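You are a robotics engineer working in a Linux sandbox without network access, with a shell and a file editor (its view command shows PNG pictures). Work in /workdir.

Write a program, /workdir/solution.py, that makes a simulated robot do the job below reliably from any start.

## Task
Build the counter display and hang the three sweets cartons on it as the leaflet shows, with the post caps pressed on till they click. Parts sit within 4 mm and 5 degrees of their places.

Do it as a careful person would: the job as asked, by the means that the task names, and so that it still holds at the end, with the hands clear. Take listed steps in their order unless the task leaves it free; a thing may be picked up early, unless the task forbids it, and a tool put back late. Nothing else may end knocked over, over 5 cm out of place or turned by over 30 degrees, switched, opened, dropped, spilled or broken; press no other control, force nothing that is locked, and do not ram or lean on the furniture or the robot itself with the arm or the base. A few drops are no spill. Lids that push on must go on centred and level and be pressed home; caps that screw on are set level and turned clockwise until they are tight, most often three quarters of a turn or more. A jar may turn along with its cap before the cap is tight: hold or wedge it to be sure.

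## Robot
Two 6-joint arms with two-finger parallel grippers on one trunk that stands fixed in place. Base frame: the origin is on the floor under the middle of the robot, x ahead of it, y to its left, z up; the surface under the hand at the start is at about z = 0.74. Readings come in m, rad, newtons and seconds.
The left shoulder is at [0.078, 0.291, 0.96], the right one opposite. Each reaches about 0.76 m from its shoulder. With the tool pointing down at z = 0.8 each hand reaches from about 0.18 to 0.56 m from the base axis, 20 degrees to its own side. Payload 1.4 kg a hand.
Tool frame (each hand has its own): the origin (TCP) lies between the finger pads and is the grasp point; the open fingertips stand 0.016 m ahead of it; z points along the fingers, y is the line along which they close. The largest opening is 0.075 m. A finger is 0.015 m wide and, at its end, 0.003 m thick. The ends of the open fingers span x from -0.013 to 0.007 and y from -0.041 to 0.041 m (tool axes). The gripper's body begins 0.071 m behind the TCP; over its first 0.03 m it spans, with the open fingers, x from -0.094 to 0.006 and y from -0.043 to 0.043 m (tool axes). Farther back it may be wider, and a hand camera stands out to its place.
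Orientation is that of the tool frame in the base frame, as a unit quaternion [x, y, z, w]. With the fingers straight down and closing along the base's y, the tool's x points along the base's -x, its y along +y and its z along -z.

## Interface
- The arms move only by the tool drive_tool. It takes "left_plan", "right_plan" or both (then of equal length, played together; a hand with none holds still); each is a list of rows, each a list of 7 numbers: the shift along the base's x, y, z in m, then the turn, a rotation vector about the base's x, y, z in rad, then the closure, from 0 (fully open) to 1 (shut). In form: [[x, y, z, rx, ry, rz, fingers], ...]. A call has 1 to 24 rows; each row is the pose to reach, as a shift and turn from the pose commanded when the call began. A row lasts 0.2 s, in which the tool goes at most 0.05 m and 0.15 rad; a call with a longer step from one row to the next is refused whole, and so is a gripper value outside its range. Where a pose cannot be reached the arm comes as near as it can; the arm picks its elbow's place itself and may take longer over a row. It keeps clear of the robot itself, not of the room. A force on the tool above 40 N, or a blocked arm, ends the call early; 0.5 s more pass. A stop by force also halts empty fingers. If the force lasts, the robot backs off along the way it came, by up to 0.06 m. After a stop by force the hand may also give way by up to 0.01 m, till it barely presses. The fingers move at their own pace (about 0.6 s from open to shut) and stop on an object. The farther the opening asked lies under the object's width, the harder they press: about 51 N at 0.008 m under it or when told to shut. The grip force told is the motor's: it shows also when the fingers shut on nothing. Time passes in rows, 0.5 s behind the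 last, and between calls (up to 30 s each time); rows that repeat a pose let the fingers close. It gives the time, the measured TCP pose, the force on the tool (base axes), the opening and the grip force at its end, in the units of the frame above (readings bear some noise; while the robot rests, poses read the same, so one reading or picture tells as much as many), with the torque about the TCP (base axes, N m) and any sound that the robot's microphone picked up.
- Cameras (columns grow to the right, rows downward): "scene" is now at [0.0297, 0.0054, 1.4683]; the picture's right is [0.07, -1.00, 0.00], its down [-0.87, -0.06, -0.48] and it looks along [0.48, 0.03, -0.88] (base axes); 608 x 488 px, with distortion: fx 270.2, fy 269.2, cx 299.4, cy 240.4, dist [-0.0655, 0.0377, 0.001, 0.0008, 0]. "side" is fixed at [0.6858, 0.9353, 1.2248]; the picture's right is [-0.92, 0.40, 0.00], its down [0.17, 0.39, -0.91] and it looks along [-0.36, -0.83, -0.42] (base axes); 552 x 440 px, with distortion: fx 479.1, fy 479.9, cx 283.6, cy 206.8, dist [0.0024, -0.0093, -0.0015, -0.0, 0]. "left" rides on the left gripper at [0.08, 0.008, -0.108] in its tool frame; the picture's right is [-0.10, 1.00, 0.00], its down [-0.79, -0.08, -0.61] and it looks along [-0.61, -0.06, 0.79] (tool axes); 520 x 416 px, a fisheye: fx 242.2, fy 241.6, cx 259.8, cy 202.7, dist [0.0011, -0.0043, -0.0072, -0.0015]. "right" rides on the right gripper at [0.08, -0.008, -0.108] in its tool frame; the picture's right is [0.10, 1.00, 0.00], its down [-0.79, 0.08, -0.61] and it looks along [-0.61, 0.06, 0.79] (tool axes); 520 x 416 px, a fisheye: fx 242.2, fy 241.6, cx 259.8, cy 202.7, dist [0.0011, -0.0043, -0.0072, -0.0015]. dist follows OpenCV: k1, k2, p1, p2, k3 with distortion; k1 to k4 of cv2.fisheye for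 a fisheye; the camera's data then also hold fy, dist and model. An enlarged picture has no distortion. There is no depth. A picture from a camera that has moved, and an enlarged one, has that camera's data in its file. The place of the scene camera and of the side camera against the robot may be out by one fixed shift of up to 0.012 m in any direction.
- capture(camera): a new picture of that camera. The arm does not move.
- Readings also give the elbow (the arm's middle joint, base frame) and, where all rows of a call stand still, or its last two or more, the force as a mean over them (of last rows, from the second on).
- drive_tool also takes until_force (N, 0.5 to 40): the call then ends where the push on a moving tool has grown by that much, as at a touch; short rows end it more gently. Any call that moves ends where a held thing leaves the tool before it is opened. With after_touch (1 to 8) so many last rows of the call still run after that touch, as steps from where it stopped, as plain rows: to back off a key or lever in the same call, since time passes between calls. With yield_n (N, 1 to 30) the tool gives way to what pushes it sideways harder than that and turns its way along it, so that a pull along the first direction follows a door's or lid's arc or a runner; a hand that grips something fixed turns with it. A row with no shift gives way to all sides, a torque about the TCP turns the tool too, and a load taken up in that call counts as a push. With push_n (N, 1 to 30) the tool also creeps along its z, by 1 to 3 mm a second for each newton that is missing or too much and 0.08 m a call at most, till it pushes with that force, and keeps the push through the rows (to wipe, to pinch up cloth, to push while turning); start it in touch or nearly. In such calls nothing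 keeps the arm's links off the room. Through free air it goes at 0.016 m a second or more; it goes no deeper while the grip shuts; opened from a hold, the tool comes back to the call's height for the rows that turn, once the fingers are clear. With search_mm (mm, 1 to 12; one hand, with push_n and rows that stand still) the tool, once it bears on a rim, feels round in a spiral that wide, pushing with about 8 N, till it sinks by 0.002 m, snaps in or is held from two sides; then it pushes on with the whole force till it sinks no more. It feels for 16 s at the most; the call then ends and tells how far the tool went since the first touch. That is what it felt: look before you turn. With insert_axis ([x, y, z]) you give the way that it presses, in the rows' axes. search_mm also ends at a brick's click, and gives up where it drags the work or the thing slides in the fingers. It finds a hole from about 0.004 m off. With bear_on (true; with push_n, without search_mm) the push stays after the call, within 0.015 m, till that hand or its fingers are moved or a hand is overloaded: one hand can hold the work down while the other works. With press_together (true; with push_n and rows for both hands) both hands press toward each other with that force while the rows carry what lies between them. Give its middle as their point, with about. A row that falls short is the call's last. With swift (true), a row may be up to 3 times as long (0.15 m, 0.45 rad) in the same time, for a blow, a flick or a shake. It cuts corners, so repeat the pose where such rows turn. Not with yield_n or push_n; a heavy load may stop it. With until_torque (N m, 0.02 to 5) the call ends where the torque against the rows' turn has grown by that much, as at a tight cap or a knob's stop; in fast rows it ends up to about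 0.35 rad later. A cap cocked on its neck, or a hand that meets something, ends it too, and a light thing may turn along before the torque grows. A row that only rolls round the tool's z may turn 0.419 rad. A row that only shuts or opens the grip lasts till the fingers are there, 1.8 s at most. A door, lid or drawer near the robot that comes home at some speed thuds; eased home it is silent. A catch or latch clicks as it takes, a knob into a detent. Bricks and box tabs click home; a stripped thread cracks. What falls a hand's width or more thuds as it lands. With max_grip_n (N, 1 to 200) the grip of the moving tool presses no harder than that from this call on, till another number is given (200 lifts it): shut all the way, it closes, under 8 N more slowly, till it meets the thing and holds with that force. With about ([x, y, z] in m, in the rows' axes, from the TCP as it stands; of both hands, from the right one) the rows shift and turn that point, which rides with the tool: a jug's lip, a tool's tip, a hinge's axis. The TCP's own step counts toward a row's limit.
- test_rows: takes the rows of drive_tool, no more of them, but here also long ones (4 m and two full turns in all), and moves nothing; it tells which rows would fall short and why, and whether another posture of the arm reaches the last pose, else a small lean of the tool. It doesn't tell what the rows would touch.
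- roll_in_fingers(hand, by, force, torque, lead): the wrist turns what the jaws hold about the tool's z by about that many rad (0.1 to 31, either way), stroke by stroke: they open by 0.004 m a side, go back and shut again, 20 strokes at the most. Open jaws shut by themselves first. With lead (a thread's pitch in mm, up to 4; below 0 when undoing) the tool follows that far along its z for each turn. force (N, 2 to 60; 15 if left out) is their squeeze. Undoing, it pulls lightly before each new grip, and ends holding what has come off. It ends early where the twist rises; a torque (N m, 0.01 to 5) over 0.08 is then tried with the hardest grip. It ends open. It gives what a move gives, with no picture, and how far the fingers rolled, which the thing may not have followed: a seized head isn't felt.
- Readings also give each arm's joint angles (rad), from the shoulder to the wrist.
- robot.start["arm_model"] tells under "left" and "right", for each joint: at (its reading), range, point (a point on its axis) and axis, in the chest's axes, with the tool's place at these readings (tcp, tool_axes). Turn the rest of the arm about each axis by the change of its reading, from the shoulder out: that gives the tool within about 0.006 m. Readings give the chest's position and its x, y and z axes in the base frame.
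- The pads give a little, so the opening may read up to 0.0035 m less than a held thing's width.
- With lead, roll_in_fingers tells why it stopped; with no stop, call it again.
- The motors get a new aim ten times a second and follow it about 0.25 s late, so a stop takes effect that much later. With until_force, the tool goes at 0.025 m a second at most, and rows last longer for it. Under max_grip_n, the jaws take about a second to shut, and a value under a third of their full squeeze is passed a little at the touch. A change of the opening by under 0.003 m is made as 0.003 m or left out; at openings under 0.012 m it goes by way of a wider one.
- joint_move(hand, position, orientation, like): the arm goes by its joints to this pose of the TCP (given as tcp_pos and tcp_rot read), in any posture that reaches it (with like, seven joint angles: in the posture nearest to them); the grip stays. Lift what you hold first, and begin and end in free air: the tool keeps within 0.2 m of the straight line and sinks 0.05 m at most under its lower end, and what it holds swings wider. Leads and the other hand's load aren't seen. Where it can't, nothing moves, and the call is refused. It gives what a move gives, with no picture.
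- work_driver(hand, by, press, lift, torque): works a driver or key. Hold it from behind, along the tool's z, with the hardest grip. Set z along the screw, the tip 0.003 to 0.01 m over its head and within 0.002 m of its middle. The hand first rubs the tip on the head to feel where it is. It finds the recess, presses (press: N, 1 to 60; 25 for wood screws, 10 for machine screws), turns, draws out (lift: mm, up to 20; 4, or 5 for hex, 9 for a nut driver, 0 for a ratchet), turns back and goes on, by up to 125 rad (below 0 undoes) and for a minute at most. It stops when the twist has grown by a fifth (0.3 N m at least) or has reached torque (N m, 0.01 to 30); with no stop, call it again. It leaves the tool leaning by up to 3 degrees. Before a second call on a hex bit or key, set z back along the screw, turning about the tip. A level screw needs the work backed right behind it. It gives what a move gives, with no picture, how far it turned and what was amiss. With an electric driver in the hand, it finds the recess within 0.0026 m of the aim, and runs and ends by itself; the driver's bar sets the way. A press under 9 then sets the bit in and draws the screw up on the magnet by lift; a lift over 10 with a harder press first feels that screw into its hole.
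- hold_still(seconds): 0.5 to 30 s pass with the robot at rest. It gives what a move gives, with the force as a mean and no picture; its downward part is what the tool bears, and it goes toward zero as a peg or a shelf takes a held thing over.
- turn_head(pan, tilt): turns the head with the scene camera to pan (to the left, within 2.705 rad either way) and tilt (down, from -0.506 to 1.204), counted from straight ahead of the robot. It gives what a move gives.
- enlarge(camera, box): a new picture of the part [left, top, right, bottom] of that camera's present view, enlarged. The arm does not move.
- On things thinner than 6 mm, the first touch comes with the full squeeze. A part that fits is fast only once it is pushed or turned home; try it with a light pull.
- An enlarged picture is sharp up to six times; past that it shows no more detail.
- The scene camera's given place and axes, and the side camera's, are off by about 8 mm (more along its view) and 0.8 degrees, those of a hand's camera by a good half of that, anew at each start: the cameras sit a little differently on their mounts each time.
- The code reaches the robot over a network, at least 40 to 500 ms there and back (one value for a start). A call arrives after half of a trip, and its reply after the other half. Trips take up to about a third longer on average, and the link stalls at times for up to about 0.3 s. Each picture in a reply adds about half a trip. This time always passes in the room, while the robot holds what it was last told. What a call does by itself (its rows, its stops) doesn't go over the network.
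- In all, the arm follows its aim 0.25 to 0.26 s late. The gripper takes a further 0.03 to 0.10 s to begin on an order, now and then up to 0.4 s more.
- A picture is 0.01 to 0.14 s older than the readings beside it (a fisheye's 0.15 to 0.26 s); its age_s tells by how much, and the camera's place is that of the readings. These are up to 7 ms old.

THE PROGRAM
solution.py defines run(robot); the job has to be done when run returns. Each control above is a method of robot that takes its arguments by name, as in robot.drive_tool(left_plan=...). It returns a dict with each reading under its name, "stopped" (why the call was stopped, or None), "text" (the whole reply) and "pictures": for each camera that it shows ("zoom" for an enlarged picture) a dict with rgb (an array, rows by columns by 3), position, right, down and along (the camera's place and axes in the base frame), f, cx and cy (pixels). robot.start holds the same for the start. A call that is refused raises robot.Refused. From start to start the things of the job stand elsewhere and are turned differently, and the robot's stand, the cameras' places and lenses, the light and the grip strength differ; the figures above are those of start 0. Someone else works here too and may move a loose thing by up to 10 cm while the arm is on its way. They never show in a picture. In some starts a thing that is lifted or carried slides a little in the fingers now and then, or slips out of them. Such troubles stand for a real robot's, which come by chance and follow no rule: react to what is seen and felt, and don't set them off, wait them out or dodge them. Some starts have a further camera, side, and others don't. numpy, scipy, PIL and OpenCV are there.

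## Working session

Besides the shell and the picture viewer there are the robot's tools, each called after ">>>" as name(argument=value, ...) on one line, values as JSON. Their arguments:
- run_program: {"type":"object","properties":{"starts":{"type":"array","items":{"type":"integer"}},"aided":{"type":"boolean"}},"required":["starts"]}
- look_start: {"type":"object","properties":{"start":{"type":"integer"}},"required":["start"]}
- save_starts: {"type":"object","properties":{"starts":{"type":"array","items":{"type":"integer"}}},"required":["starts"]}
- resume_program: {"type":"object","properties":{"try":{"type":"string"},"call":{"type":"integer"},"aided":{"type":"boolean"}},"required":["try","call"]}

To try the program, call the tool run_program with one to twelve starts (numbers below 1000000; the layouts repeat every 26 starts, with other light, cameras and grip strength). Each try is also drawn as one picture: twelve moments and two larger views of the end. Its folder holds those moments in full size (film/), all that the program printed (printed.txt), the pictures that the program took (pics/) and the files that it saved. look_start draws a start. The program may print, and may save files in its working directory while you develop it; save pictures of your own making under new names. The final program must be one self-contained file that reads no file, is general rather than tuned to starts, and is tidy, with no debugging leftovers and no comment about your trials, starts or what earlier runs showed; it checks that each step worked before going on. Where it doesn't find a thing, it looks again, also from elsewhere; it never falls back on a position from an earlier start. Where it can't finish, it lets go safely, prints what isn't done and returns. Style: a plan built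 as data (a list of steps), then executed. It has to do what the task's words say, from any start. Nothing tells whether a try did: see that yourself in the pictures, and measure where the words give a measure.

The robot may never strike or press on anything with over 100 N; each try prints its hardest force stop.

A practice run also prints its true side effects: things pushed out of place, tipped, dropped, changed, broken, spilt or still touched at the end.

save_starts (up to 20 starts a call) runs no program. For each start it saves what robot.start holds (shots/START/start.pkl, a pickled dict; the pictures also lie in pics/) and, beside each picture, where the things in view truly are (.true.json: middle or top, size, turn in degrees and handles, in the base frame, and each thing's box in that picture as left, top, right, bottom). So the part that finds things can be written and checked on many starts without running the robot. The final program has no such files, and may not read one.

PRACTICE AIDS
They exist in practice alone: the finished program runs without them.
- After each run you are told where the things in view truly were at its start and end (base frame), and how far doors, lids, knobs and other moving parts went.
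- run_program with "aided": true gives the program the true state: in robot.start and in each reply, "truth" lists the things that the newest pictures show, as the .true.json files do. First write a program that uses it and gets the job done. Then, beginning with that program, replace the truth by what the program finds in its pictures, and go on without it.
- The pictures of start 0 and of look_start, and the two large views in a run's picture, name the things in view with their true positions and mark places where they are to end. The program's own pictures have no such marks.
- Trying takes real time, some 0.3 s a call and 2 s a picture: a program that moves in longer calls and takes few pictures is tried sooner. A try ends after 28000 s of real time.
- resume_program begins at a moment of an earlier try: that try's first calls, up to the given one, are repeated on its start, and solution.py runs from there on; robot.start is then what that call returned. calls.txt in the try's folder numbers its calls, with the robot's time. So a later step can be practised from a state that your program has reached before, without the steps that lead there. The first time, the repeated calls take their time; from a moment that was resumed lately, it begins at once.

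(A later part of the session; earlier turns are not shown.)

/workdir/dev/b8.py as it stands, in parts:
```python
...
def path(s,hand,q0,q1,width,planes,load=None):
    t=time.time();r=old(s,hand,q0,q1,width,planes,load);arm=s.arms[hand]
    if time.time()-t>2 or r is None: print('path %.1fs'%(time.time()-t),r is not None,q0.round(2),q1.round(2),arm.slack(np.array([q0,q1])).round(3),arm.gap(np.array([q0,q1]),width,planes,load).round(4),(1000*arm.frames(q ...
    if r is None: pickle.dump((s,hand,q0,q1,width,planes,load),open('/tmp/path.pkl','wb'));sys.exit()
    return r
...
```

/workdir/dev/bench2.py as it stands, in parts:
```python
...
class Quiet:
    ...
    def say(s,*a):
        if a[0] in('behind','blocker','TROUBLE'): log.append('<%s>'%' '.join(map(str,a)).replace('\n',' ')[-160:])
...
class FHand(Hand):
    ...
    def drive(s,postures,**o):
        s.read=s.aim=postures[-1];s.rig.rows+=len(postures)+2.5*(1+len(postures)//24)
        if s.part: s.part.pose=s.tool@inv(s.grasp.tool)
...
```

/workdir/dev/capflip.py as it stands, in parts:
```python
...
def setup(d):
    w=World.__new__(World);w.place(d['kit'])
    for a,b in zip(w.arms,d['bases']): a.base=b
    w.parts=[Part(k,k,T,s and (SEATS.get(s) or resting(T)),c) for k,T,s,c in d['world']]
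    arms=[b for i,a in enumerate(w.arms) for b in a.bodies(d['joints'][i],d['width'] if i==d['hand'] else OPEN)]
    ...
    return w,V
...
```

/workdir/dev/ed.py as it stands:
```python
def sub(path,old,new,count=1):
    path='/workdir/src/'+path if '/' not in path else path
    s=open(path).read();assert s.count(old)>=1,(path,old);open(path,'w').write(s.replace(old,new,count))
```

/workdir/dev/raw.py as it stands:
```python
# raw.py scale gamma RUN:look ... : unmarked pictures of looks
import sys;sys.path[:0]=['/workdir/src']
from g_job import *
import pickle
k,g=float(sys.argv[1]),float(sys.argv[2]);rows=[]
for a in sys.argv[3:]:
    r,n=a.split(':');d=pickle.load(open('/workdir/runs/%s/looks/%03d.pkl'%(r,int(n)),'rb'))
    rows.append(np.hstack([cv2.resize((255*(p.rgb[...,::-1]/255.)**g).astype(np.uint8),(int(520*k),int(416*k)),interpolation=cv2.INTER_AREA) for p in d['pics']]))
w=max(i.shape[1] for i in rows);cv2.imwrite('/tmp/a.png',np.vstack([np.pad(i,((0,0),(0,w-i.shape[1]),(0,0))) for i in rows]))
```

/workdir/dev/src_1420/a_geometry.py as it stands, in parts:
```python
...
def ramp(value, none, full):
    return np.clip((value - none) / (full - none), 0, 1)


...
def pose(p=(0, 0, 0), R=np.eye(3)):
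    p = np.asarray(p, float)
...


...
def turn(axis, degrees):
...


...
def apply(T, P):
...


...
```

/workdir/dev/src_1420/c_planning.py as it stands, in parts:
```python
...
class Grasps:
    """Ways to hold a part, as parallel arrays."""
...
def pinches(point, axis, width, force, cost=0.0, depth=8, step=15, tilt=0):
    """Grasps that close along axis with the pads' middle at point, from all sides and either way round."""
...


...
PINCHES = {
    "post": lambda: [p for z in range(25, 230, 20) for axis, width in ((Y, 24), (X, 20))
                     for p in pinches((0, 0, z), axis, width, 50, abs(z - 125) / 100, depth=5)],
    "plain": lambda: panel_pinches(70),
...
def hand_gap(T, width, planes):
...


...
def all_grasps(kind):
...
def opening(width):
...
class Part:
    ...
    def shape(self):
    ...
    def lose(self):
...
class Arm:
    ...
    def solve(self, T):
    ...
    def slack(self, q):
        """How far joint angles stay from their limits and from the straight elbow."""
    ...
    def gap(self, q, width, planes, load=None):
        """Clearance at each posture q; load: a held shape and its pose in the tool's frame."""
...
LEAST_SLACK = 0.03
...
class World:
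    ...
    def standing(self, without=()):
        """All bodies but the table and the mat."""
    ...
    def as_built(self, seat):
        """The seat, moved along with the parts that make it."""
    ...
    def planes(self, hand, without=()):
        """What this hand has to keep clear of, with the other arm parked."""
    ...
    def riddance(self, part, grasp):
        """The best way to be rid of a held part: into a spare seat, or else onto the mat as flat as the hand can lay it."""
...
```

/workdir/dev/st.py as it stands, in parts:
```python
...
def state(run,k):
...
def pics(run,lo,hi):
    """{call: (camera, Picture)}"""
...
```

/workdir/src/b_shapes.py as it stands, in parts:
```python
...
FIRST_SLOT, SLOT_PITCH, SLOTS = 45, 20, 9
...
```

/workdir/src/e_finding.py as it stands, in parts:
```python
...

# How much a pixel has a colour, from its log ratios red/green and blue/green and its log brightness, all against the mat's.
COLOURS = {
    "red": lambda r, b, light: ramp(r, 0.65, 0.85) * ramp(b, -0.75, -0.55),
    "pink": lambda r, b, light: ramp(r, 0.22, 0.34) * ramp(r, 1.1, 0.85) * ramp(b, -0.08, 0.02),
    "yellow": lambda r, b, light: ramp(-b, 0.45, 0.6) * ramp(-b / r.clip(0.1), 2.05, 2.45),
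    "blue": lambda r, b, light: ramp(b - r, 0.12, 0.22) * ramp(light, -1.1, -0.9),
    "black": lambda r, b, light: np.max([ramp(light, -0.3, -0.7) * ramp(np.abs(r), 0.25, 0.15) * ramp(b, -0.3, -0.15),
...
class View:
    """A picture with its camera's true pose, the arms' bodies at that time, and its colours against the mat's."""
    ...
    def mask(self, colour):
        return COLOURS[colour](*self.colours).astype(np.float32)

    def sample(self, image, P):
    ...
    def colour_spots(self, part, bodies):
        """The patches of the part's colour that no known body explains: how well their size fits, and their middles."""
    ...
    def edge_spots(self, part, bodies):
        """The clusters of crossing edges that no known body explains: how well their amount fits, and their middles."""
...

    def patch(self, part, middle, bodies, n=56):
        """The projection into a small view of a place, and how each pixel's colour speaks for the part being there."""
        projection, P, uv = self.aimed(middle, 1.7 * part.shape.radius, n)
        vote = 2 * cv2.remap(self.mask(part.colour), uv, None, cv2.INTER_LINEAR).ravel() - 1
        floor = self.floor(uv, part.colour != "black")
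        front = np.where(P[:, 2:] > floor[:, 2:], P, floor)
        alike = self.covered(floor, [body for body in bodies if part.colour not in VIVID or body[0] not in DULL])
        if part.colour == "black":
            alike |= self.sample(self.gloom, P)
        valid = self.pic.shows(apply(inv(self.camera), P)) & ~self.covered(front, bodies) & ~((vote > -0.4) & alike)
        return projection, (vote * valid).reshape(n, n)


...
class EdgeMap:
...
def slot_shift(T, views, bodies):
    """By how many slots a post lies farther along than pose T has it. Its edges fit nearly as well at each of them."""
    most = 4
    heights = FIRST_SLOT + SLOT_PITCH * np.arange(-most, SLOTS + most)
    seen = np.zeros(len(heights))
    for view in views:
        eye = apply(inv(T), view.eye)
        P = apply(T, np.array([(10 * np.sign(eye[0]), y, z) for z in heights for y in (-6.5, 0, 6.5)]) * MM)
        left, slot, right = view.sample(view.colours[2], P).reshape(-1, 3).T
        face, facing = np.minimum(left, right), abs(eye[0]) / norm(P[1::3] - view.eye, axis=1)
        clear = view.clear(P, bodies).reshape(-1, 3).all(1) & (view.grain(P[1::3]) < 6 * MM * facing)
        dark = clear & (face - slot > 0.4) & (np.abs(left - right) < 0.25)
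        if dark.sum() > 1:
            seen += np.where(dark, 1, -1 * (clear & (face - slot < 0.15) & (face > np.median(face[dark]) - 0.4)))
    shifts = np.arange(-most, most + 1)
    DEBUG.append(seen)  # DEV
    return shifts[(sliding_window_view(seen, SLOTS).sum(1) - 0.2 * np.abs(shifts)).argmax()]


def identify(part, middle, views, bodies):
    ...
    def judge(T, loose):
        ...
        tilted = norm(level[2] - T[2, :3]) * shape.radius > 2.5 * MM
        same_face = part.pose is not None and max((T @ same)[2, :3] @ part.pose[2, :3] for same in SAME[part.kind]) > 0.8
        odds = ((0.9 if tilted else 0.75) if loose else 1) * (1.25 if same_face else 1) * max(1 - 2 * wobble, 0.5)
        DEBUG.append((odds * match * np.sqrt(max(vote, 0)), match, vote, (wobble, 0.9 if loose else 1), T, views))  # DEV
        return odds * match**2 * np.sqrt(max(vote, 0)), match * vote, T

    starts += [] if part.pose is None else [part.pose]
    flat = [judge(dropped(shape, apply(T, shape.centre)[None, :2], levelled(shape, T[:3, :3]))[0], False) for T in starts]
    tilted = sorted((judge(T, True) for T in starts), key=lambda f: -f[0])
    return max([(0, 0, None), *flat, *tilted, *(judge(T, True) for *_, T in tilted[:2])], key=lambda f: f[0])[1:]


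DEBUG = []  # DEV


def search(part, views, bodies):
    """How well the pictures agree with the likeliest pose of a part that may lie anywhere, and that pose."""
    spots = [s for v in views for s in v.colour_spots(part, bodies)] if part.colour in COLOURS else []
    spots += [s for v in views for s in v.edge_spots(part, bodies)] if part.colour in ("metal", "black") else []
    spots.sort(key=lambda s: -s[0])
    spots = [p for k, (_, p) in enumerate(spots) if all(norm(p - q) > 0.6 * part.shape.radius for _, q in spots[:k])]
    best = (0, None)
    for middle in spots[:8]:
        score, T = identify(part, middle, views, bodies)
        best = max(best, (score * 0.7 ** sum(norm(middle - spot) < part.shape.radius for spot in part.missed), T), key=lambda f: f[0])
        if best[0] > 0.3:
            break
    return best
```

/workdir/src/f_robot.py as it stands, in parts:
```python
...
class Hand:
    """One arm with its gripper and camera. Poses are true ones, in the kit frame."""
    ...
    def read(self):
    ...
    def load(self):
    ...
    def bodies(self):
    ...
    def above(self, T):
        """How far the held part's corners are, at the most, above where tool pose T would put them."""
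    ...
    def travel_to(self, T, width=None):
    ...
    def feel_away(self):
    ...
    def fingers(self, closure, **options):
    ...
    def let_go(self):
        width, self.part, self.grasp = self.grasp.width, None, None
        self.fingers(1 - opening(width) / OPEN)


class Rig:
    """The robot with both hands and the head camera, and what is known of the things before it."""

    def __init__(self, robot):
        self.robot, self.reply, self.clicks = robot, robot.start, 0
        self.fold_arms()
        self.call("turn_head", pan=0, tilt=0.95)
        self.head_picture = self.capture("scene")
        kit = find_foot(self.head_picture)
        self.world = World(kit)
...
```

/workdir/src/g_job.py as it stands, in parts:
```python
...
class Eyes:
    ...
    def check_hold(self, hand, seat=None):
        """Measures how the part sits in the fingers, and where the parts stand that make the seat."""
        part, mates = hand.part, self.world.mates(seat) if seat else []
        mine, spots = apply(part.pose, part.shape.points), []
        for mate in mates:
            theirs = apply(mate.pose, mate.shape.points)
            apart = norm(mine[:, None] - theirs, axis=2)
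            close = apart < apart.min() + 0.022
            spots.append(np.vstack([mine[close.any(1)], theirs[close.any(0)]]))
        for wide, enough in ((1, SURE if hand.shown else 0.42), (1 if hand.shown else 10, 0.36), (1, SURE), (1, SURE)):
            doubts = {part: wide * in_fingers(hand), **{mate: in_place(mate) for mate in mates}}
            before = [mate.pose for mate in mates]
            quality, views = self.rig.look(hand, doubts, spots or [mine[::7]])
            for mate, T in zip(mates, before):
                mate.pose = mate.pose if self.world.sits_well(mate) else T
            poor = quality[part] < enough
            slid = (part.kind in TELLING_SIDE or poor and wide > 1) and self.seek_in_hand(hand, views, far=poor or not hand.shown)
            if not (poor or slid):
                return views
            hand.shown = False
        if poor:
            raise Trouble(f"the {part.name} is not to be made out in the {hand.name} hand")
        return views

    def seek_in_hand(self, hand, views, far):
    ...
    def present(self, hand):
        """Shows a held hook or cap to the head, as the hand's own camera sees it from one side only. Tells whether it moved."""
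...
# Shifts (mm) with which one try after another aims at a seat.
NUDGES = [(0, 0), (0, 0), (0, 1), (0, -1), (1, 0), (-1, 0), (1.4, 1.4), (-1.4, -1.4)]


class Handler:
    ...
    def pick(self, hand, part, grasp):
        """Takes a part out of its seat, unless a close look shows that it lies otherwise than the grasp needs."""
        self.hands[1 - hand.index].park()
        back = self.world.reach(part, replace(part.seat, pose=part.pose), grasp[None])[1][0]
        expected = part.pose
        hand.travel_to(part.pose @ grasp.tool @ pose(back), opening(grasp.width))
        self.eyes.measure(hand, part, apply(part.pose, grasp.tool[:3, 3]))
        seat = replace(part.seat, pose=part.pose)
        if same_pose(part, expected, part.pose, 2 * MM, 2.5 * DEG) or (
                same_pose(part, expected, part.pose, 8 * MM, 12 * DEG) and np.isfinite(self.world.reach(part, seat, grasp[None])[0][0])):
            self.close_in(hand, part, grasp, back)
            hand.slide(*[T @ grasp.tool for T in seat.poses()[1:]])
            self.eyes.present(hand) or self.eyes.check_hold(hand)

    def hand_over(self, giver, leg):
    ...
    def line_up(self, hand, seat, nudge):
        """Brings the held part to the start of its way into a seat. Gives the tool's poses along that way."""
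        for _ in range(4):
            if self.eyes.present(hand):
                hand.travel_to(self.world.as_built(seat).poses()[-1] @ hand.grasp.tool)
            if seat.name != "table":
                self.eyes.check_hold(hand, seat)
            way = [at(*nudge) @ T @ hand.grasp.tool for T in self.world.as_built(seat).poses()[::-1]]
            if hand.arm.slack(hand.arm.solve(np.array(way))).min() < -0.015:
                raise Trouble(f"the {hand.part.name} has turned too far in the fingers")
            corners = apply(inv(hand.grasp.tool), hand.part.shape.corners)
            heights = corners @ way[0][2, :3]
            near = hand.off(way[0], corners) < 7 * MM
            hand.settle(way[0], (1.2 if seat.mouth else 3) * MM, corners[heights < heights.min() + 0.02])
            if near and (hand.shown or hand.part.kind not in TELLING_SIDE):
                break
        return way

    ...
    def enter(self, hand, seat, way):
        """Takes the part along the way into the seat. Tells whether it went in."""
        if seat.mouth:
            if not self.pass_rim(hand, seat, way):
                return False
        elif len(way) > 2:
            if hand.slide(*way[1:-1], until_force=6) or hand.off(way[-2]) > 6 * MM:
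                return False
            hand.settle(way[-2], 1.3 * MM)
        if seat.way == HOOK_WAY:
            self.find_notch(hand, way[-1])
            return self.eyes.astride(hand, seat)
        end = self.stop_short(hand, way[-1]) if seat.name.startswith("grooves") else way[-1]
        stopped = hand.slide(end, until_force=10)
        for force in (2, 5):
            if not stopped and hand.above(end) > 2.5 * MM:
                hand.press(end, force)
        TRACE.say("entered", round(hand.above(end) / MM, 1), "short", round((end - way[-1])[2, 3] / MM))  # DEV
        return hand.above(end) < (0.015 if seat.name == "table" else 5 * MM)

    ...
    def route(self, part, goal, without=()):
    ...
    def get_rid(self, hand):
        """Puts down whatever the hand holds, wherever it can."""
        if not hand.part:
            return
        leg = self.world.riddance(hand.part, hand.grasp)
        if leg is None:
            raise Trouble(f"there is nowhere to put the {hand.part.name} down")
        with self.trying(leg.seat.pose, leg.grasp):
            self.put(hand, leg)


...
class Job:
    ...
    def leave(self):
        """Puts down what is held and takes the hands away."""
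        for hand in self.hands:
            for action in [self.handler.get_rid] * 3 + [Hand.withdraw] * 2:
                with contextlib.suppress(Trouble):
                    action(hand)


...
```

```bash
cd /workdir; cat > /tmp/e7.py <<'E'
from ed import sub
sub('src/e_finding.py','''        dark = clear & (face - slot > 0.4) & (np.abs(left - right) < 0.25)
        if dark.sum() > 1:
            seen += np.where(dark, 1, -1 * (clear & (face - slot < 0.15) & (face > np.median(face[dark]) - 0.4)))
''','''        dark = clear & (face - slot > 0.35) & (np.abs(left - right) < 0.4)
        if dark.sum() > 1:
            seen += np.where(dark, 1, -1 * (clear & (face - slot < 0.08) & (face > np.median(face[dark]) - 1.3)))
''')
sub('src/e_finding.py','''    DEBUG.append(seen)  # DEV
''','')
sub('src/g_job.py','''        mine, spots = apply(part.pose, part.shape.points), []
''','''        mine = apply(part.pose, part.shape.points)
        spots = [mine[::7]] if part.kind == "post" or not mates else []
''')
sub('src/g_job.py','''doubts, spots or [mine[::7]])''','''doubts, spots)''')
sub('src/g_job.py','''            if not (poor or slid):
                return views
''','''            if not (poor or slid):
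                if part.kind == "post":
                    slide = at(z=SLOT_PITCH * slot_shift(part.pose, views, self.world.standing([part])))
                    slide[2, 3] and TRACE.say("slots", slide[2, 3])  # DEV
                    part.pose, hand.grasp = part.pose @ slide, replace(hand.grasp, tool=inv(slide) @ hand.grasp.tool)
                return views
''')
sub('src/g_job.py','''            hand.slide(*[T @ grasp.tool for T in seat.poses()[1:]])
            self.eyes.present(hand) or self.eyes.check_hold(hand)
''','''            *way, last = [T @ grasp.tool for T in seat.poses()[1:]]
            hand.slide(*way, self.with_headroom(hand, last))
            self.eyes.present(hand) or self.eyes.check_hold(hand)

    def with_headroom(self, hand, T):
        """Tool pose T, raised as far as the arm can go toward the height by which the part may slide down in the fingers."""
        poses = pose(np.linspace(0, HEADROOM.get(hand.part.kind, 0), 5)[:, None] * MM * Z) @ T
        q = hand.arm.solve(poses)
        clear = hand.arm.gap(q, hand.grasp.width, self.world.planes(hand.index, [hand.part]), hand.load)
        easy = (hand.arm.slack(q) > 2 * LEAST_SLACK) & (clear > min(clear[0] - MM, 0.01))
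        return poses[np.append(easy[1:], False).argmin()]
''')
sub('src/g_job.py','''        hand.travel_to(self.world.as_built(seat).poses()[-1] @ hand.grasp.tool)
        for nudge in NUDGES:''','''        hand.travel_to(self.with_headroom(hand, self.world.as_built(seat).poses()[-1] @ hand.grasp.tool))
        for nudge in NUDGES:''')
sub('src/g_job.py','''        return hand.above(end) < (0.015 if seat.name == "table" else 5 * MM)''',
'''        return hand.above(end) < (15 if seat.name == "table" else 25 if hand.part.kind == "post" else 5) * MM''')
sub('src/g_job.py','''(1.4, 1.4), (-1.4, -1.4)]
''','''(1.4, 1.4), (-1.4, -1.4)]
HEADROOM = {"post": 40, "plain": 20, "notched": 20, "sign": 20}
''')
sub('src/c_planning.py','''for axis, width in ((Y, 24), (X, 20))
                     for p in pinches((0, 0, z), axis, width, 50, abs(z - 125) / 100, depth=5)],''','''for axis, width, cost in ((Y, 24, 0), (X, 20, 1))
                     for p in pinches((0, 0, z), axis, width, 50, cost + abs(z - 125) / 100, depth=5)],''')
E
PYTHONPATH=dev python3 /tmp/e7.py; dev/tr.sh 024_start209 72 130 210 | grep -v 'miss' | cut -c1-170 | head -36; ls runs/024_start209/*.pkl
```

```text
[72 119] look026 r m0.64/235 cam[-0.0 0.1 1.0 -0.3 -0.4 0.1] | post q0.67 d[3.2 0.3 -0.8 0.4 -8.5 0.2] ERR[-5.7,-0.3,40.1] yaw-1 tilt 9/9 | foot q0.66 d[-0.3 0.2 0.4 -0.1
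[78 123] look027 r m0.64/328 cam[0.3 -0.0 0.9 -0.2 -0.2 0.1] | post q0.66 d[3.5 0.1 -0.7 0.2 -9.5 0.4] ERR[-5.4,-0.4,39.6] yaw-1 tilt 9/10 | foot q0.68 d[-0.1 -0.0 0.2 0.
[82 127] look028 r m0.65/253 cam[-0.4 0.4 0.9 -0.2 -0.2 0.1] | post q0.68 d[2.4 -0.0 -0.3 -0.0 -8.7 -0.0] ERR[-5.5,0.6,39.2] yaw-1 tilt 8/9 | foot q0.57 d[0.1 -0.2 -0.1 0
[86 133] probe 0.7
[87 137] probe 0.4
[88 142] probe 0.1
[92 144] look029 r m0.61/452 cam[-0.6 0.6 0.7 -0.2 -0.2 -0.0] | post q0.67 d[3.6 0.0 -0.4 0.0 -11.4 0.1] ERR[-6.9,-0.2,39.7] yaw-0 tilt 10/11 | foot q0.57 d[0.1 0.1 -0.0 
[92 144] TROUBLE the post has turned too far in the fingers 
[93 144] TROUBLE there is nowhere to put the post down 
[94 144] TROUBLE there is nowhere to put the post down 
[95 144] TROUBLE there is nowhere to put the post down 
[96 144] TROUBLE there is nowhere to put the post down 
[97 144] TROUBLE there is nowhere to put the post down 
[98 144] TROUBLE there is nowhere to put the post down 
[99 144] TROUBLE there is nowhere to put the post down 
runs/024_start209/replies.pkl
runs/024_start209/state_0.pkl
runs/024_start209/state_1.pkl
```

```bash
cd /workdir/dev; cat > t26.py <<'E'
from capflip import *
d=load('/workdir/runs/024_start209/looks/029.pkl');w,V=setup(d);w.rng=np.random.default_rng(0);w.seed=0;w.failures=[];w.grasps={'post':all_grasps('post')}
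p=[p for p in w.parts if p.kind=='post' and p.seat is None][0];p.pose=d['found'][0]
for extra in (0,40):
    tool=at(z=extra)@inv(p.pose)@d['tool'];g=Grasps(tool,np.array(.024),np.array(50.),np.array(0.),np.array(1),np.array(.0025))
    print(tool[:3].round(3),'self gap',hand_gap(tool[None],opening(g.width),p.shape.planes))
    t=time.time();leg=w.riddance(p,g);print(leg and (leg.seat.name,leg.seat.pose[:3]),time.time()-t)
    t=time.time();leg=w.route(p,g[None],SEATS['socket 1']);print(leg and (leg.cost,leg.seat.name,leg.seat.pose[:3]),time.time()-t)
E
OMP_NUM_THREADS=1 timeout 560 python3 t26.py 2>&1 | tail -32 | cut -c1-200
```

```text
[[-0.953  0.005  0.302  0.003]
 [ 0.004  1.    -0.003 -0.001]
 [-0.302 -0.002 -0.953  0.146]] self gap [-0.006]
None 0.9195561408996582
None 12.855847120285034
[[-0.953  0.005  0.302  0.003]
 [ 0.004  1.    -0.003 -0.001]
 [-0.302 -0.002 -0.953  0.186]] self gap [-0.005]
('table', array([[-0.083, -0.932, -0.352, -0.101],
       [ 0.199, -0.361,  0.911, -0.44 ],
       [-0.977,  0.005,  0.215,  0.02 ]])) 0.1184546947479248
(np.float64(5.351539512325623), 'air', array([[-0.462, -0.86 , -0.219, -0.136],
       [ 0.551, -0.085, -0.83 ,  0.198],
       [ 0.695, -0.504,  0.513,  0.236]])) 0.3522357940673828
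```

```bash
cd /workdir; cat > /tmp/e8.py <<'E'
from ed import sub
sub('src/g_job.py','''        leg = self.world.riddance(hand.part, hand.grasp)
''','''        bolder = replace(hand.grasp, leeway=4 * hand.grasp.leeway)
        leg = self.world.riddance(hand.part, hand.grasp) or self.world.riddance(hand.part, bolder)
''')
sub('src/g_job.py','''[self.handler.get_rid] * 3 + [Hand.withdraw] * 2:''','''[self.handler.get_rid] * 3 + [Hand.unload] + [Hand.withdraw] * 2:''')
sub('src/f_robot.py','''        self.fingers(1 - opening(width) / OPEN)


class Rig:''','''        self.fingers(1 - opening(width) / OPEN)

    def unload(self):
        """The last resort for a part that has no place to go: it is lowered till it touches something, and let go."""
        if part := self.part:
            self.slide(at(z=-1000 * self.tool[2, 3]) @ self.tool, until_force=5)
            self.let_go()
            part.lose()
            self.feel_away()


class Rig:''')
E
PYTHONPATH=dev python3 /tmp/e8.py; cd dev; sed -i 's/np.array(.0025))/np.array(.01))/; /w.route/d' t26.py; OMP_NUM_THREADS=1 timeout 560 python3 t26.py 2>&1 | tail -12 | cut -c1-200; ./tr.sh 024_start224 140 300 200 2>/dev/null | grep -v 'miss\|look0\|drive' | head -20; cd ..; dev/tr.sh 024_start224 140 300 200 | grep -v 'miss\|look0\|drive' | head -20
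```

```text
[[-0.953  0.005  0.302  0.003]
 [ 0.004  1.    -0.003 -0.001]
 [-0.302 -0.002 -0.953  0.146]] self gap [-0.006]
('holder 1', array([[ 1.   ,  0.   ,  0.   ,  0.095],
       [ 0.   ,  1.   ,  0.   , -0.32 ],
       [ 0.   ,  0.   ,  1.   ,  0.   ]])) 0.10834312438964844
[[-0.953  0.005  0.302  0.003]
 [ 0.004  1.    -0.003 -0.001]
 [-0.302 -0.002 -0.953  0.186]] self gap [-0.005]
('table', array([[-0.091, -0.917, -0.389, -0.071],
       [ 0.195, -0.4  ,  0.896, -0.444],
       [-0.977,  0.005,  0.215,  0.02 ]])) 0.1263575553894043
[140 211] probe 13.0
[141 213] entered 20.9 short 0
[159 234] probe -12.0
[160 239] probe -12.2
[161 244] probe -15.3
[165 246] seek in hand 0.05 0.43 [-4. 10. 39. 11. 3. 3.]
[169 246] TROUBLE the post is not to be made out in the right hand 
[170 246] leg post 1.9 right at [-6.0,7.0,139.0] z [0.99,0.0,0.14] w24 -> socket 0 [25.0,120.0,10.0]
[171 254] TROUBLE the right arm did not get through: None 
[172 254] leg post 3.1 right at [-6.0,7.0,139.0] z [0.99,0.0,0.14] w24 -> socket 0 [25.0,120.0,10.0]
[175 256] holds 0.08 0.28 [-108. -15. 45. -3. 50. 9.]
[177 256] TROUBLE the post is not to be made out in the right hand 
[178 256] leg post 4.3 right at [-6.0,7.0,139.0] z [0.99,0.0,0.14] w24 -> socket 0 [25.0,120.0,10.0]
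[181 261] holds 0.05 0.28 [-108. -4. 50. 3. 51. 9.]
[183 261] TROUBLE the post is not to be made out in the right hand 
[184 261] leg post 5.3 right at [-6.0,7.0,139.0] z [0.99,0.0,0.14] w24 -> air [-125.0,-244.0,199.0]
[185 267] TROUBLE the post slipped out of the right hand 
[197 278] found post None v1.00 m0.10(t5) v1.00 m0.08(t2) v1.00 m0.05(t2)
[199 290] found post None v1.00 m0.10(t5) v1.00 m0.09(t1) v1.00 m0.05(t2)
[201 298] found post None v1.00 m0.10(t1) v1.00 m0.08(t2) v1.00 m0.05(t2)
[140 211] probe 13.0
[141 213] entered 20.9 short 0
[159 234] probe -12.0
[160 239] probe -12.2
[161 244] probe -15.3
[165 246] seek in hand 0.05 0.43 [-4. 10. 39. 11. 3. 3.]
[169 246] TROUBLE the post is not to be made out in the right hand 
[170 246] leg post 1.9 right at [-6.0,7.0,139.0] z [0.99,0.0,0.14] w24 -> socket 0 [25.0,120.0,10.0]
[171 254] TROUBLE the right arm did not get through: None 
[172 254] leg post 3.1 right at [-6.0,7.0,139.0] z [0.99,0.0,0.14] w24 -> socket 0 [25.0,120.0,10.0]
[175 256] holds 0.08 0.28 [-108. -15. 45. -3. 50. 9.]
[177 256] TROUBLE the post is not to be made out in the right hand 
[178 256] leg post 4.3 right at [-6.0,7.0,139.0] z [0.99,0.0,0.14] w24 -> socket 0 [25.0,120.0,10.0]
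[181 261] holds 0.05 0.28 [-108. -4. 50. 3. 51. 9.]
[183 261] TROUBLE the post is not to be made out in the right hand 
[184 261] leg post 5.3 right at [-6.0,7.0,139.0] z [0.99,0.0,0.14] w24 -> air [-125.0,-244.0,199.0]
[185 267] TROUBLE the post slipped out of the right hand 
[197 278] found post None v1.00 m0.10(t5) v1.00 m0.08(t2) v1.00 m0.05(t2)
[199 290] found post None v1.00 m0.10(t5) v1.00 m0.09(t1) v1.00 m0.05(t2)
[201 298] found post None v1.00 m0.10(t1) v1.00 m0.08(t2) v1.00 m0.05(t2)
```

```bash
cd /workdir/dev; cat > t27.py <<'E'
from capflip import *
import e_finding
def scene(run,lo,hi,looks):
    V=[]
    for k in looks:
        d=load('/workdir/runs/%s/looks/%03d.pkl'%(run,k));w,v=setup(d);V+=v[:1]
    job=state(run,0);arms=[b for a in w.arms for b in a.bodies(PARKED,OPEN)]
    H=[View(p,job.rig.head,arms,d['mat']['scene']) for c,p in pics(run,lo,hi).values() if c=='zoom']
    return d,w,H,V
def show(part,V,T=None):
    ims=[np.vstack([cv2.resize(v.pic.rgb[...,::-1],(300,240)),cv2.resize(np.dstack([v.mask(part.colour)*255]*3).astype(np.uint8),(300,240))]) for v in V]
    ims+=[0*ims[0]]*(-len(ims)%4);cv2.imwrite('/tmp/a.png',np.vstack([np.hstack(ims[i:i+4]) for i in range(0,len(ims),4)]))
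if __name__=='__main__':
    d,w,H,V=scene('024_start224',186,197,[58,60]);part=[p for p in w.parts if p.pose is None][0];print(len(H))
    show(part,H+V);bodies=w.standing()
    for v in H+V: print([(round(s,2),(p*1e3).round().tolist()) for s,p in v.colour_spots(part,bodies)])
    print([(apply(inv(d['K']),t['centre']),t) for t in d['truth'] if t['name']=='grooved post'])
E
ls ../runs/024_start224/looks | tr '\n' ' ' | grep -o '05[6-9].*' | cut -c1-200;  OMP_NUM_THREADS=1 timeout 560 python3 t27.py 2>&1 | tail -14 | cut -c1-600
```

```text
056.jpg 056.pkl 057.jpg 058.jpg 058.pkl 059.jpg 060.jpg 060.pkl 061.jpg 062.jpg 062.pkl 063.jpg 064.jpg 064.pkl 065.jpg 066.jpg 066.pkl 067.jpg 068.jpg 068.pkl 069.jpg 070.jpg 070.pkl 071.jpg 072.jpg 
8
[]
[(np.float64(0.3), [-7.0, -40.0, 10.0])]
[(np.float64(0.23), [40.0, 171.0, 10.0]), (np.float64(0.31), [-8.0, 45.0, 10.0])]
[]
[]
[(np.float64(0.47), [14.0, -42.0, 10.0])]
[(np.float64(0.89), [90.0, 132.0, 10.0]), (np.float64(0.44), [13.0, 40.0, 10.0])]
[]
[(np.float64(0.73), [-12.0, 57.0, 10.0]), (np.float64(0.36), [69.0, 155.0, 10.0])]
[(np.float64(0.87), [-19.0, 88.0, 10.0]), (np.float64(0.54), [86.0, 137.0, 10.0]), (np.float64(0.13), [43.0, 19.0, 10.0])]
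[(array([0.12 , 0.106, 0.014]), {'name': 'grooved post', 'centre': [0.535, 0.136, 0.763], 'size': [0.024, 0.02, 0.25], 'yaw': -126.0, 'tilt': 95, 'foot_top_z': [0.74, 0.785]}), (array([ 0.095, -0.318,  0.125]), {'name': 'grooved post', 'centre': [0.51, -0.288, 0.874], 'size': [0.024, 0.02, 0.25], 'yaw': -90.0, 'tilt': 0, 'foot_top_z': [0.749, 0.999]})]
```

View /tmp/a.png

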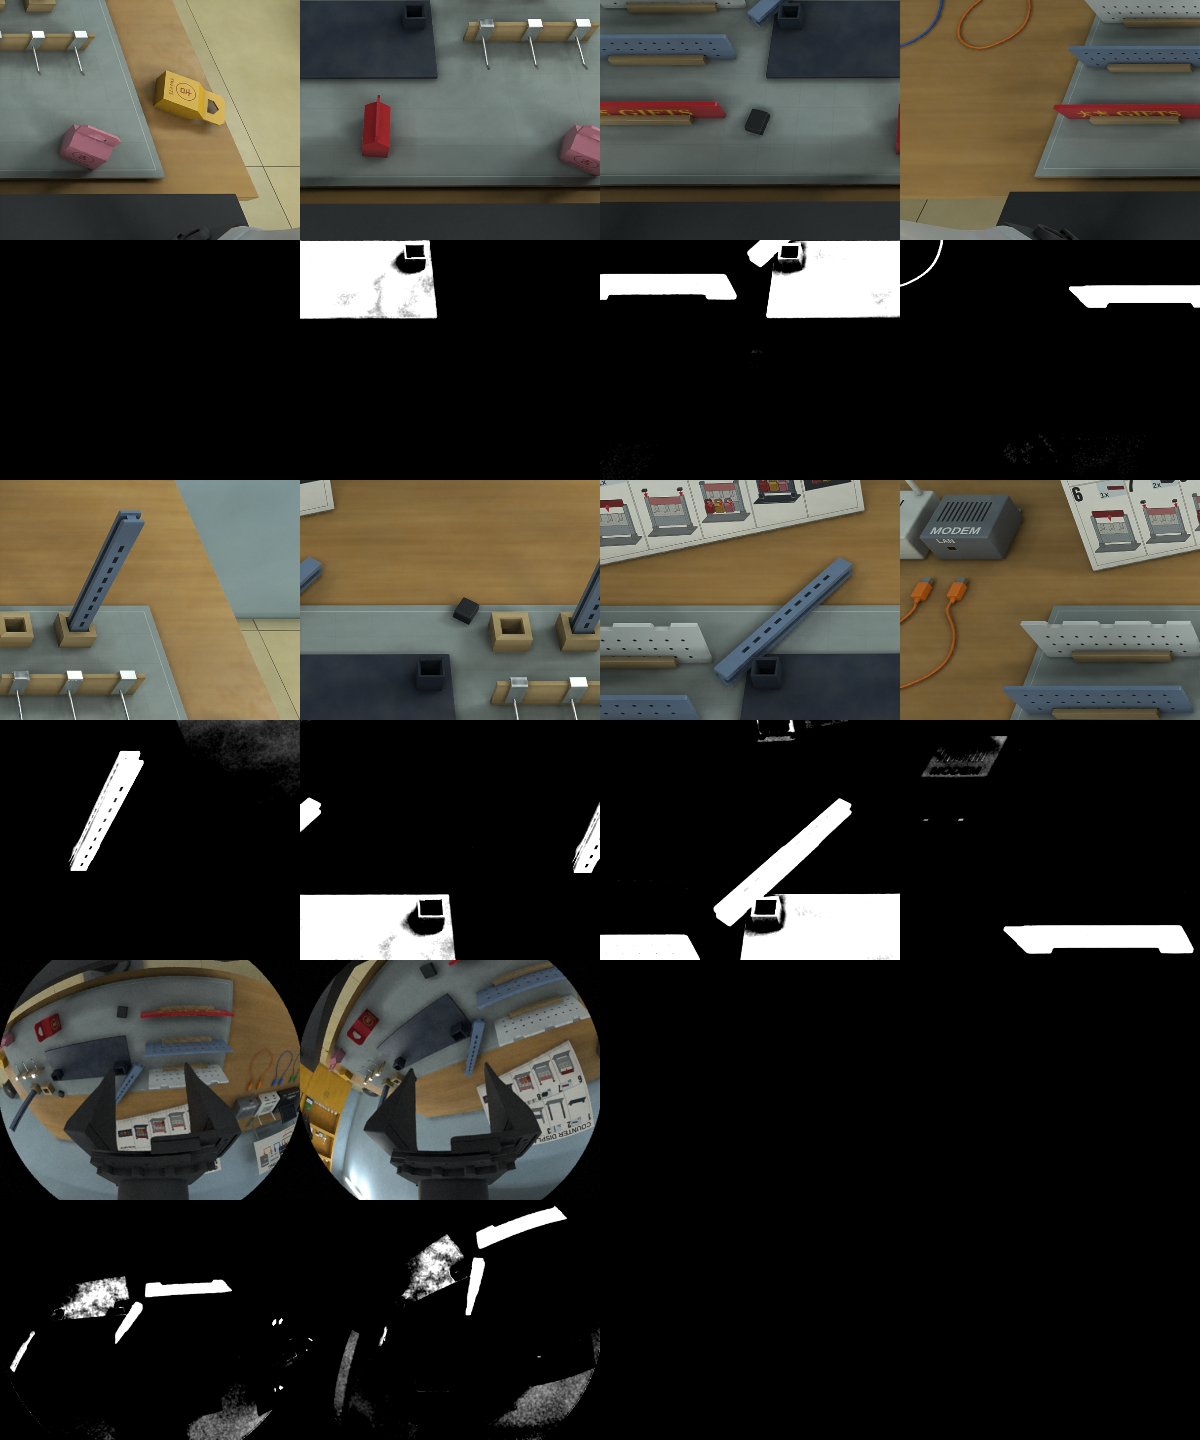

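```bash
cd /workdir/dev; cat > t28.py <<'E'
from t27 import *
for r in sorted(glob.glob('/workdir/runs/02[024]*')+glob.glob('/workdir/runs/019*')):
    run=r.split('/')[-1]
    if not os.path.exists(r+'/state_0.pkl'): continue
    f=sorted(glob.glob(r+'/looks/0*.pkl'))[:8];ks=[int(a[-7:-4]) for a in f]
    d,w,H,V=scene(run,3,11,ks);out=[]
    for views in (H,V):
        for kind,P in (('foot',np.mgrid[-55:0:6,-140:140:10,10:11].reshape(3,-1).T*MM),('plain',np.mgrid[-3.2:-3,-105:105:7,25:66:6].reshape(3,-1).T*MM),('post',np.mgrid[-10.2:-10,-7:8:14,50:240:6].reshape(3,-1).T*MM)):
            p=[p for p in w.parts if p.kind==kind][0];P=apply(p.pose,P)
            S=np.hstack([np.array([v.sample(c,P) for c in v.colours])[:,v.clear(P,w.standing())] for v in views])
            out.append('%s l%5.2f..%5.2f b%.2f'%(kind[:2],*np.percentile(S[2],[15,85]),np.median(S[1]-S[0])) if S.size else '-')
    print(run[-3:],*out,sep='|')
E
sed -i '1i import os' t27.py; OMP_NUM_THREADS=1 timeout 560 python3 t28.py 2>&1 | tail -24 | cut -c1-200
```

```text
132|fo l-1.13..-0.88 b0.34|pl l-0.54..-0.35 b0.36|po l-0.32..-0.23 b0.34|fo l-1.03..-0.73 b0.24|pl l-0.49..-0.32 b0.28|po l-0.38..-0.21 b0.24
133|fo l-0.99..-0.79 b0.28|pl l-0.51..-0.34 b0.32|po l-0.28..-0.22 b0.32|fo l-0.96..-0.72 b0.25|pl l-0.47..-0.31 b0.29|po l-0.37..-0.25 b0.25
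137|fo l-0.95..-0.70 b0.25|pl l-0.41..-0.29 b0.28|po l-0.27..-0.21 b0.31|fo l-0.94..-0.47 b0.23|pl l-0.44..-0.20 b0.23|po l-0.68..-0.26 b0.24
144|fo l-0.83..-0.63 b0.28|pl l-0.22..-0.11 b0.30|po l-0.06.. 0.01 b0.32|fo l-0.87..-0.45 b0.22|pl l-0.33..-0.14 b0.23|po l-0.37..-0.10 b0.26
147|fo l-1.02..-0.81 b0.26|pl l-0.56..-0.37 b0.28|po l-0.32..-0.27 b0.30|fo l-0.95..-0.46 b0.21|pl l-0.50..-0.32 b0.23|po l-0.43..-0.30 b0.24
149|fo l-0.83..-0.60 b0.26|pl l-0.21..-0.06 b0.28|po l-0.08..-0.06 b0.31|fo l-0.88..-0.51 b0.24|pl l-0.32..-0.02 b0.21|po l-0.44..-0.21 b0.26
162|fo l-0.79..-0.60 b0.29|pl l-0.09.. 0.05 b0.31|po l 0.03.. 0.08 b0.34|fo l-0.88..-0.57 b0.23|pl l-0.26..-0.07 b0.26|po l-0.28..-0.14 b0.27
163|fo l-0.88..-0.67 b0.28|pl l-0.26..-0.12 b0.31|po l-0.11..-0.06 b0.34|fo l-0.92..-0.54 b0.25|pl l-0.35..-0.13 b0.25|po l-0.37..-0.20 b0.26
173|fo l-1.02..-0.83 b0.27|pl l-0.59..-0.38 b0.30|po l-0.34..-0.24 b0.30|fo l-0.99..-0.52 b0.25|pl l-0.54..-0.27 b0.26|po l-0.43..-0.26 b0.25
000|fo l-0.97..-0.78 b0.26|pl l-0.47..-0.31 b0.29|po l-0.26..-0.21 b0.31|fo l-0.94..-0.45 b0.22|pl l-0.45..-0.26 b0.24|po l-0.40..-0.22 b0.24
158|fo l-1.03..-0.81 b0.27|pl l-0.52..-0.36 b0.32|po l-0.31..-0.24 b0.31|fo l-1.06..-0.77 b0.25|pl l-0.52..-0.34 b0.28|po l-0.41..-0.28 b0.25
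164|fo l-0.94..-0.77 b0.28|pl l-0.44..-0.28 b0.32|po l-0.25..-0.17 b0.32|fo l-0.96..-0.74 b0.25|pl l-0.45..-0.28 b0.28|po l-0.41..-0.22 b0.26
177|fo l-0.96..-0.76 b0.28|pl l-0.34..-0.19 b0.31|po l-0.24..-0.18 b0.31|fo l-0.92..-0.21 b0.24|pl l-0.38..-0.19 b0.29|po l-0.33..-0.17 b0.26
208|fo l-1.16..-0.78 b0.28|pl l-0.56..-0.42 b0.30|po l-0.39..-0.34 b0.31|fo l-1.07..-0.54 b0.24|pl l-0.52..-0.18 b0.24|po l-0.93..-0.07 b0.28
209|fo l-1.05..-0.83 b0.33|pl l-0.40..-0.27 b0.35|po l-0.35..-0.20 b0.33|fo l-0.97..-0.50 b0.25|pl l-0.42..-0.24 b0.28|po l-0.47..-0.21 b0.26
211|fo l-0.95..-0.80 b0.28|pl l-0.43..-0.28 b0.31|po l-0.24..-0.16 b0.31|fo l-0.97..-0.71 b0.24|pl l-0.38..-0.18 b0.27|po l-0.33..-0.22 b0.26
214|fo l-0.92..-0.65 b0.27|pl l-0.38..-0.26 b0.29|po l-0.27..-0.15 b0.30|fo l-0.95..-0.41 b0.24|pl l-0.45..-0.26 b0.26|po l-0.46..-0.19 b0.23
215|fo l-0.71..-0.56 b0.26|pl l-0.05.. 0.10 b0.28|po l-0.02.. 0.11 b0.31|fo l-0.86..-0.50 b0.23|pl l-0.25..-0.05 b0.24|po l-0.43..-0.08 b0.26
217|fo l-0.96..-0.77 b0.27|pl l-0.35..-0.17 b0.30|po l-0.29..-0.18 b0.32|fo l-0.93..-0.47 b0.23|pl l-0.37..-0.21 b0.28|po l-0.34..-0.19 b0.27
221|fo l-1.01..-0.81 b0.26|pl l-0.49..-0.32 b0.31|po l-0.31..-0.29 b0.31|fo l-0.95..-0.20 b0.22|pl l-0.44..-0.26 b0.27|po l-0.39..-0.23 b0.27
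222|fo l-0.92..-0.69 b0.28|pl l-0.34..-0.20 b0.28|po l-0.18..-0.09 b0.31|fo l-0.91..-0.38 b0.21|pl l-0.38..-0.19 b0.21|po l-0.42..-0.15 b0.23
224|fo l-0.78..-0.61 b0.28|pl l-0.19..-0.07 b0.31|po l-0.05.. 0.05 b0.33|fo l-0.87..-0.45 b0.22|pl l-0.31..-0.12 b0.24|po l-0.31..-0.11 b0.25
225|fo l-1.00..-0.83 b0.28|pl l-0.47..-0.30 b0.30|po l-0.25..-0.20 b0.32|fo l-0.93..-0.52 b0.22|pl l-0.40..-0.20 b0.25|po l-0.33..-0.22 b0.26
```

```bash
cd /workdir; cat > /tmp/e9.py <<'E'
from ed import sub
sub('src/e_finding.py','''    "blue": lambda r, b, light: ramp(b - r, 0.12, 0.22) * ramp(light, -1.1, -0.9),''','''    "blue": lambda r, b, light: ramp(b - r, 0.1, 0.2) * ramp(light, 0.2, 0.4),''')
sub('src/e_finding.py','''all against the mat's.
''','''all against the mat's.
# The foot has the hue of the blue parts, so their brightness is taken against the foot's.
''')
sub('src/e_finding.py','''        return COLOURS[colour](*self.colours).astype(np.float32)
''','''        red, blue, light = self.colours
        if colour == "blue":
            P = np.mgrid[-55:56:10, -140:141:10, 10:11].reshape(3, -1).T * MM
            P = P[self.clear(P, [])]
            light = light - (np.percentile(self.sample(light, P), 35) if len(P) > 30 else -1)
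        return COLOURS[colour](red, blue, light).astype(np.float32)
''')
E
PYTHONPATH=dev python3 /tmp/e9.py; cd dev; cat >> t27.py <<'E'
    for views in (H,H+V):
        t=time.time();s,T=search(part,views,bodies);print(s,T is not None and (apply(T,part.shape.centre)*1e3).round(),time.time()-t)
        for x in sorted(e_finding.DEBUG,key=lambda d:-d[0]*d[1])[:6]: print(np.round(x[:3],2),np.round(x[3],2),(apply(x[4],part.shape.centre)*1e3).round(),x[4][2,:3].round(2))
        e_finding.DEBUG.clear()
E
OMP_NUM_THREADS=1 timeout 560 python3 t27.py 2>&1 | tail -25 | cut -c1-200
```

```text
[]
[]
[(np.float64(0.17), [43.0, 175.0, 10.0])]
[]
[]
[]
[(np.float64(0.65), [90.0, 137.0, 10.0])]
[]
[(np.float64(0.31), [73.0, 155.0, 10.0])]
[(np.float64(0.46), [94.0, 132.0, 10.0])]
[(array([0.12 , 0.106, 0.014]), {'name': 'grooved post', 'centre': [0.535, 0.136, 0.763], 'size': [0.024, 0.02, 0.25], 'yaw': -126.0, 'tilt': 95, 'foot_top_z': [0.74, 0.785]}), (array([ 0.095, -0.318,
0.31142061926865067 [121. 106.  13.] 1.0305097103118896
[0.42 0.71 0.44] [0.  0.9] [121. 106.  13.] [ 0.99  0.07 -0.1 ]
[0.42 0.71 0.44] [0.  0.9] [121. 106.  13.] [ 0.99  0.07 -0.1 ]
[0.41 0.73 0.38] [0.  0.9] [117. 105.  19.] [ 0.99  0.07 -0.11]
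[0.4  0.73 0.38] [0.  0.9] [117. 105.  19.] [ 0.99  0.07 -0.11]
[0.34 0.57 0.36] [0. 1.] [125. 106.  10.] [ 1.    0.02 -0.03]
[0.29 0.51 0.34] [0. 1.] [120. 102.  20.] [1.   0.02 0.  ]
0.20509727919828152 [121. 107.  15.] 1.136538028717041
[0.24 0.34 0.6 ] [0.  0.9] [121. 107.  15.] [-0.2  -0.97 -0.09]
[0.21 0.32 0.55] [0.01 0.9 ] [123. 105.  15.] [-0.2  -0.98 -0.06]
[0.16 0.25 0.47] [0.02 1.  ] [124.  98.  21.] [-0.01  1.   -0.02]
[0.16 0.25 0.4 ] [0. 1.] [123. 103.  12.] [-0.01 -1.   -0.  ]
[0.13 0.28 0.25] [0.  0.9] [ 69. 146.  21.] [ 0.2  -0.98  0.08]
[0.13 0.29 0.25] [0.02 0.9 ] [ 68. 146.  21.] [ 0.2  -0.98  0.09]
```

```bash
cd /workdir; cat > /tmp/e10.py <<'E'
from ed import sub
sub('src/e_finding.py','''    tilted = sorted((judge(T, True) for T in starts), key=lambda f: -f[0])
    return max([(0, 0, None), *flat, *tilted, *(judge(T, True) for *_, T in tilted[:2])], key=lambda f: f[0])[1:]
''','''    tilted = sorted((judge(T, True) for T in starts), key=lambda f: -f[0])
    again = [T for *_, T in tilted[:2]]
    if part.kind == "post":
        again += [T @ turn(Z, 90) for T in again]
    _, score, T = max([(0, 0, None), *flat, *tilted, *(judge(T, True) for T in again)], key=lambda f: f[0])
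    return score, T @ slot_shift(T, views, bodies) if score and part.kind == "post" else T
''')
sub('src/e_finding.py','''    """By how many slots a post lies farther along than pose T has it. Its edges fit nearly as well at each of them."""''',
'''    """The shift by whole slots with which a post lies farther along than pose T has it. Its edges hardly tell."""''')
sub('src/e_finding.py','''    return shifts[(sliding_window_view(seen, SLOTS).sum(1) - 0.2 * np.abs(shifts)).argmax()]''',
'''    return at(z=SLOT_PITCH * shifts[(sliding_window_view(seen, SLOTS).sum(1) - 0.2 * np.abs(shifts)).argmax()])''')
sub('src/g_job.py','''slide = at(z=SLOT_PITCH * slot_shift(part.pose, views, self.world.standing([part])))''','''slide = slot_shift(part.pose, views, self.world.standing([part]))''')
sub('src/e_finding.py','''    def patch(self, part, middle, bodies, n=56):
        """The projection into a small view of a place, and how each pixel's colour speaks for the part being there."""
''','''    def patch(self, part, middle, bodies):
        """The projection into a small view of a place, and how each pixel's colour speaks for the part being there."""
        n = 56 if part.shape.radius < 0.1 else 96
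''')
sub('src/e_finding.py','''for s in v.edge_spots(part, bodies)] if part.colour in ("metal", "black") else []''','''for s in v.edge_spots(part, bodies)] if part.colour in ("metal", "black") else []''')
E
PYTHONPATH=dev python3 /tmp/e10.py; cd dev; OMP_NUM_THREADS=1 timeout 560 python3 t27.py 2>&1 | tail -14 | cut -c1-200 | grep -v '^\['; cat > main_drop.py <<'E'
import sys; sys.path[:0]=['/workdir/src','/workdir/dev']
from g_job import *
import g_job
_run=g_job.run
def run(robot):
    rng=np.random.default_rng(int(abs(sum(robot.start['left_joint angles'])*1e4+robot.start['pictures']['scene']['rgb'].sum())))
    n,*kinds=open('/workdir/dev/drops.txt').read().split()
    todo=list(rng.choice(kinds,int(n),replace=False));TRACE.say('WILL DROP',*todo);drive=Hand.drive
    def dropping(s,postures,**o):
        if s.part and s.part.kind in todo and len(postures)>5 and not o and rng.random()<.5:
            todo.remove(s.part.kind);k=rng.integers(1,len(postures));drive(s,postures[:k]);TRACE.say('DROP',s.part.name,(s.part.middle*1e3).round())
            s.fingers(1-opening(s.grasp.width)/OPEN);s.fingers(1);postures=postures[k:]
        return drive(s,postures,**o)
    Hand.drive=dropping
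    _run(robot)
E
(OMP_NUM_THREADS=1 timeout 500 python3 bench2.py 0 2 7 9 > /tmp/b1.txt 2>&1 &  OMP_NUM_THREADS=1 timeout 500 python3 bench2.py 3 8 13 25 > /tmp/b2.txt 2>&1; wait); cat /tmp/b1.txt /tmp/b2.txt | cut -c1-300 | head -20
```

```text
0.41281833341536445 [117. 105.  19.] 1.0867044925689697
0.4121530091593052 [118. 105.  18.] 1.883150339126587
0 (0.415 0.08) 9s rows 512s <behind cap 1.1 1.2 4.8> cap:l>table(4) plain:l>air(7) <path 0s room 15 n4> hook:r>notch 1(5) hook:r>air(7) cap:l>top 0(6) <path 0s room 17 n3> pink:r>table(7) 
2 (0.515 0.08) 9s rows 520s <behind yellow sweets carton 9.0 4.2 4.1> <behind yellow sweets carton 7.8 4.2 4.1> <behind yellow sweets carton 4.2 4.2 4.1> plain:l>air(7) hook:r>air(7) sign:l>air(8) cap:r>table(7) yellow:r>table(10) 
7 (0.415 0.08) 11s rows 518s <behind cap 9.0 4.5 4.5> <behind cap 6.1 4.5 4.5> <behind cap 4.5 4.5 4.5> plain:l>air(7) hook:r>rail 0(6) cap:r>table(10) red:l>table(6) 
9 (0.515 -0.02) 8s rows 540s <behind cap 2.0 3.0 9.0> cap:r>table(5) plain:l>air(6) sign:l>air(7) cap:r>table(7) yellow:r>table(6) 
3 (0.515 0.08) 9s rows 532s <behind cap 9.0 8.5 7.6> <behind cap 9.0 8.5 7.6> <behind cap 8.5 8.5 7.6> plain:l>air(6) hook:r>rail 0(6) sign:l>air(8) cap:r>table(13) red:r>table(6) 
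8 (0.515 0.13) 6s rows 515s plain:l>air(7) hook:r>air(8) sign:l>air(7) cap:l>table(7) 
13 (0.465 -0.02) 7s rows 557s plain:l>air(8) hook:r>air(7) sign:l>air(6) cap:r>table(7) yellow:r>table(7) pink:r>table(6) 
25 (0.515 -0.02) 8s rows 564s plain:l>air(6) hook:r>rail 0(6) sign:l>air(7) cap:l>table(7) red:r>table(6) yellow:r>table(7) <path 0s room 19 n5> 
```

```bash
cd /workdir; echo "2 post plain notched sign" > dev/drops.txt; cp dev/main_drop.py solution.py
```

```text
(no output)
```

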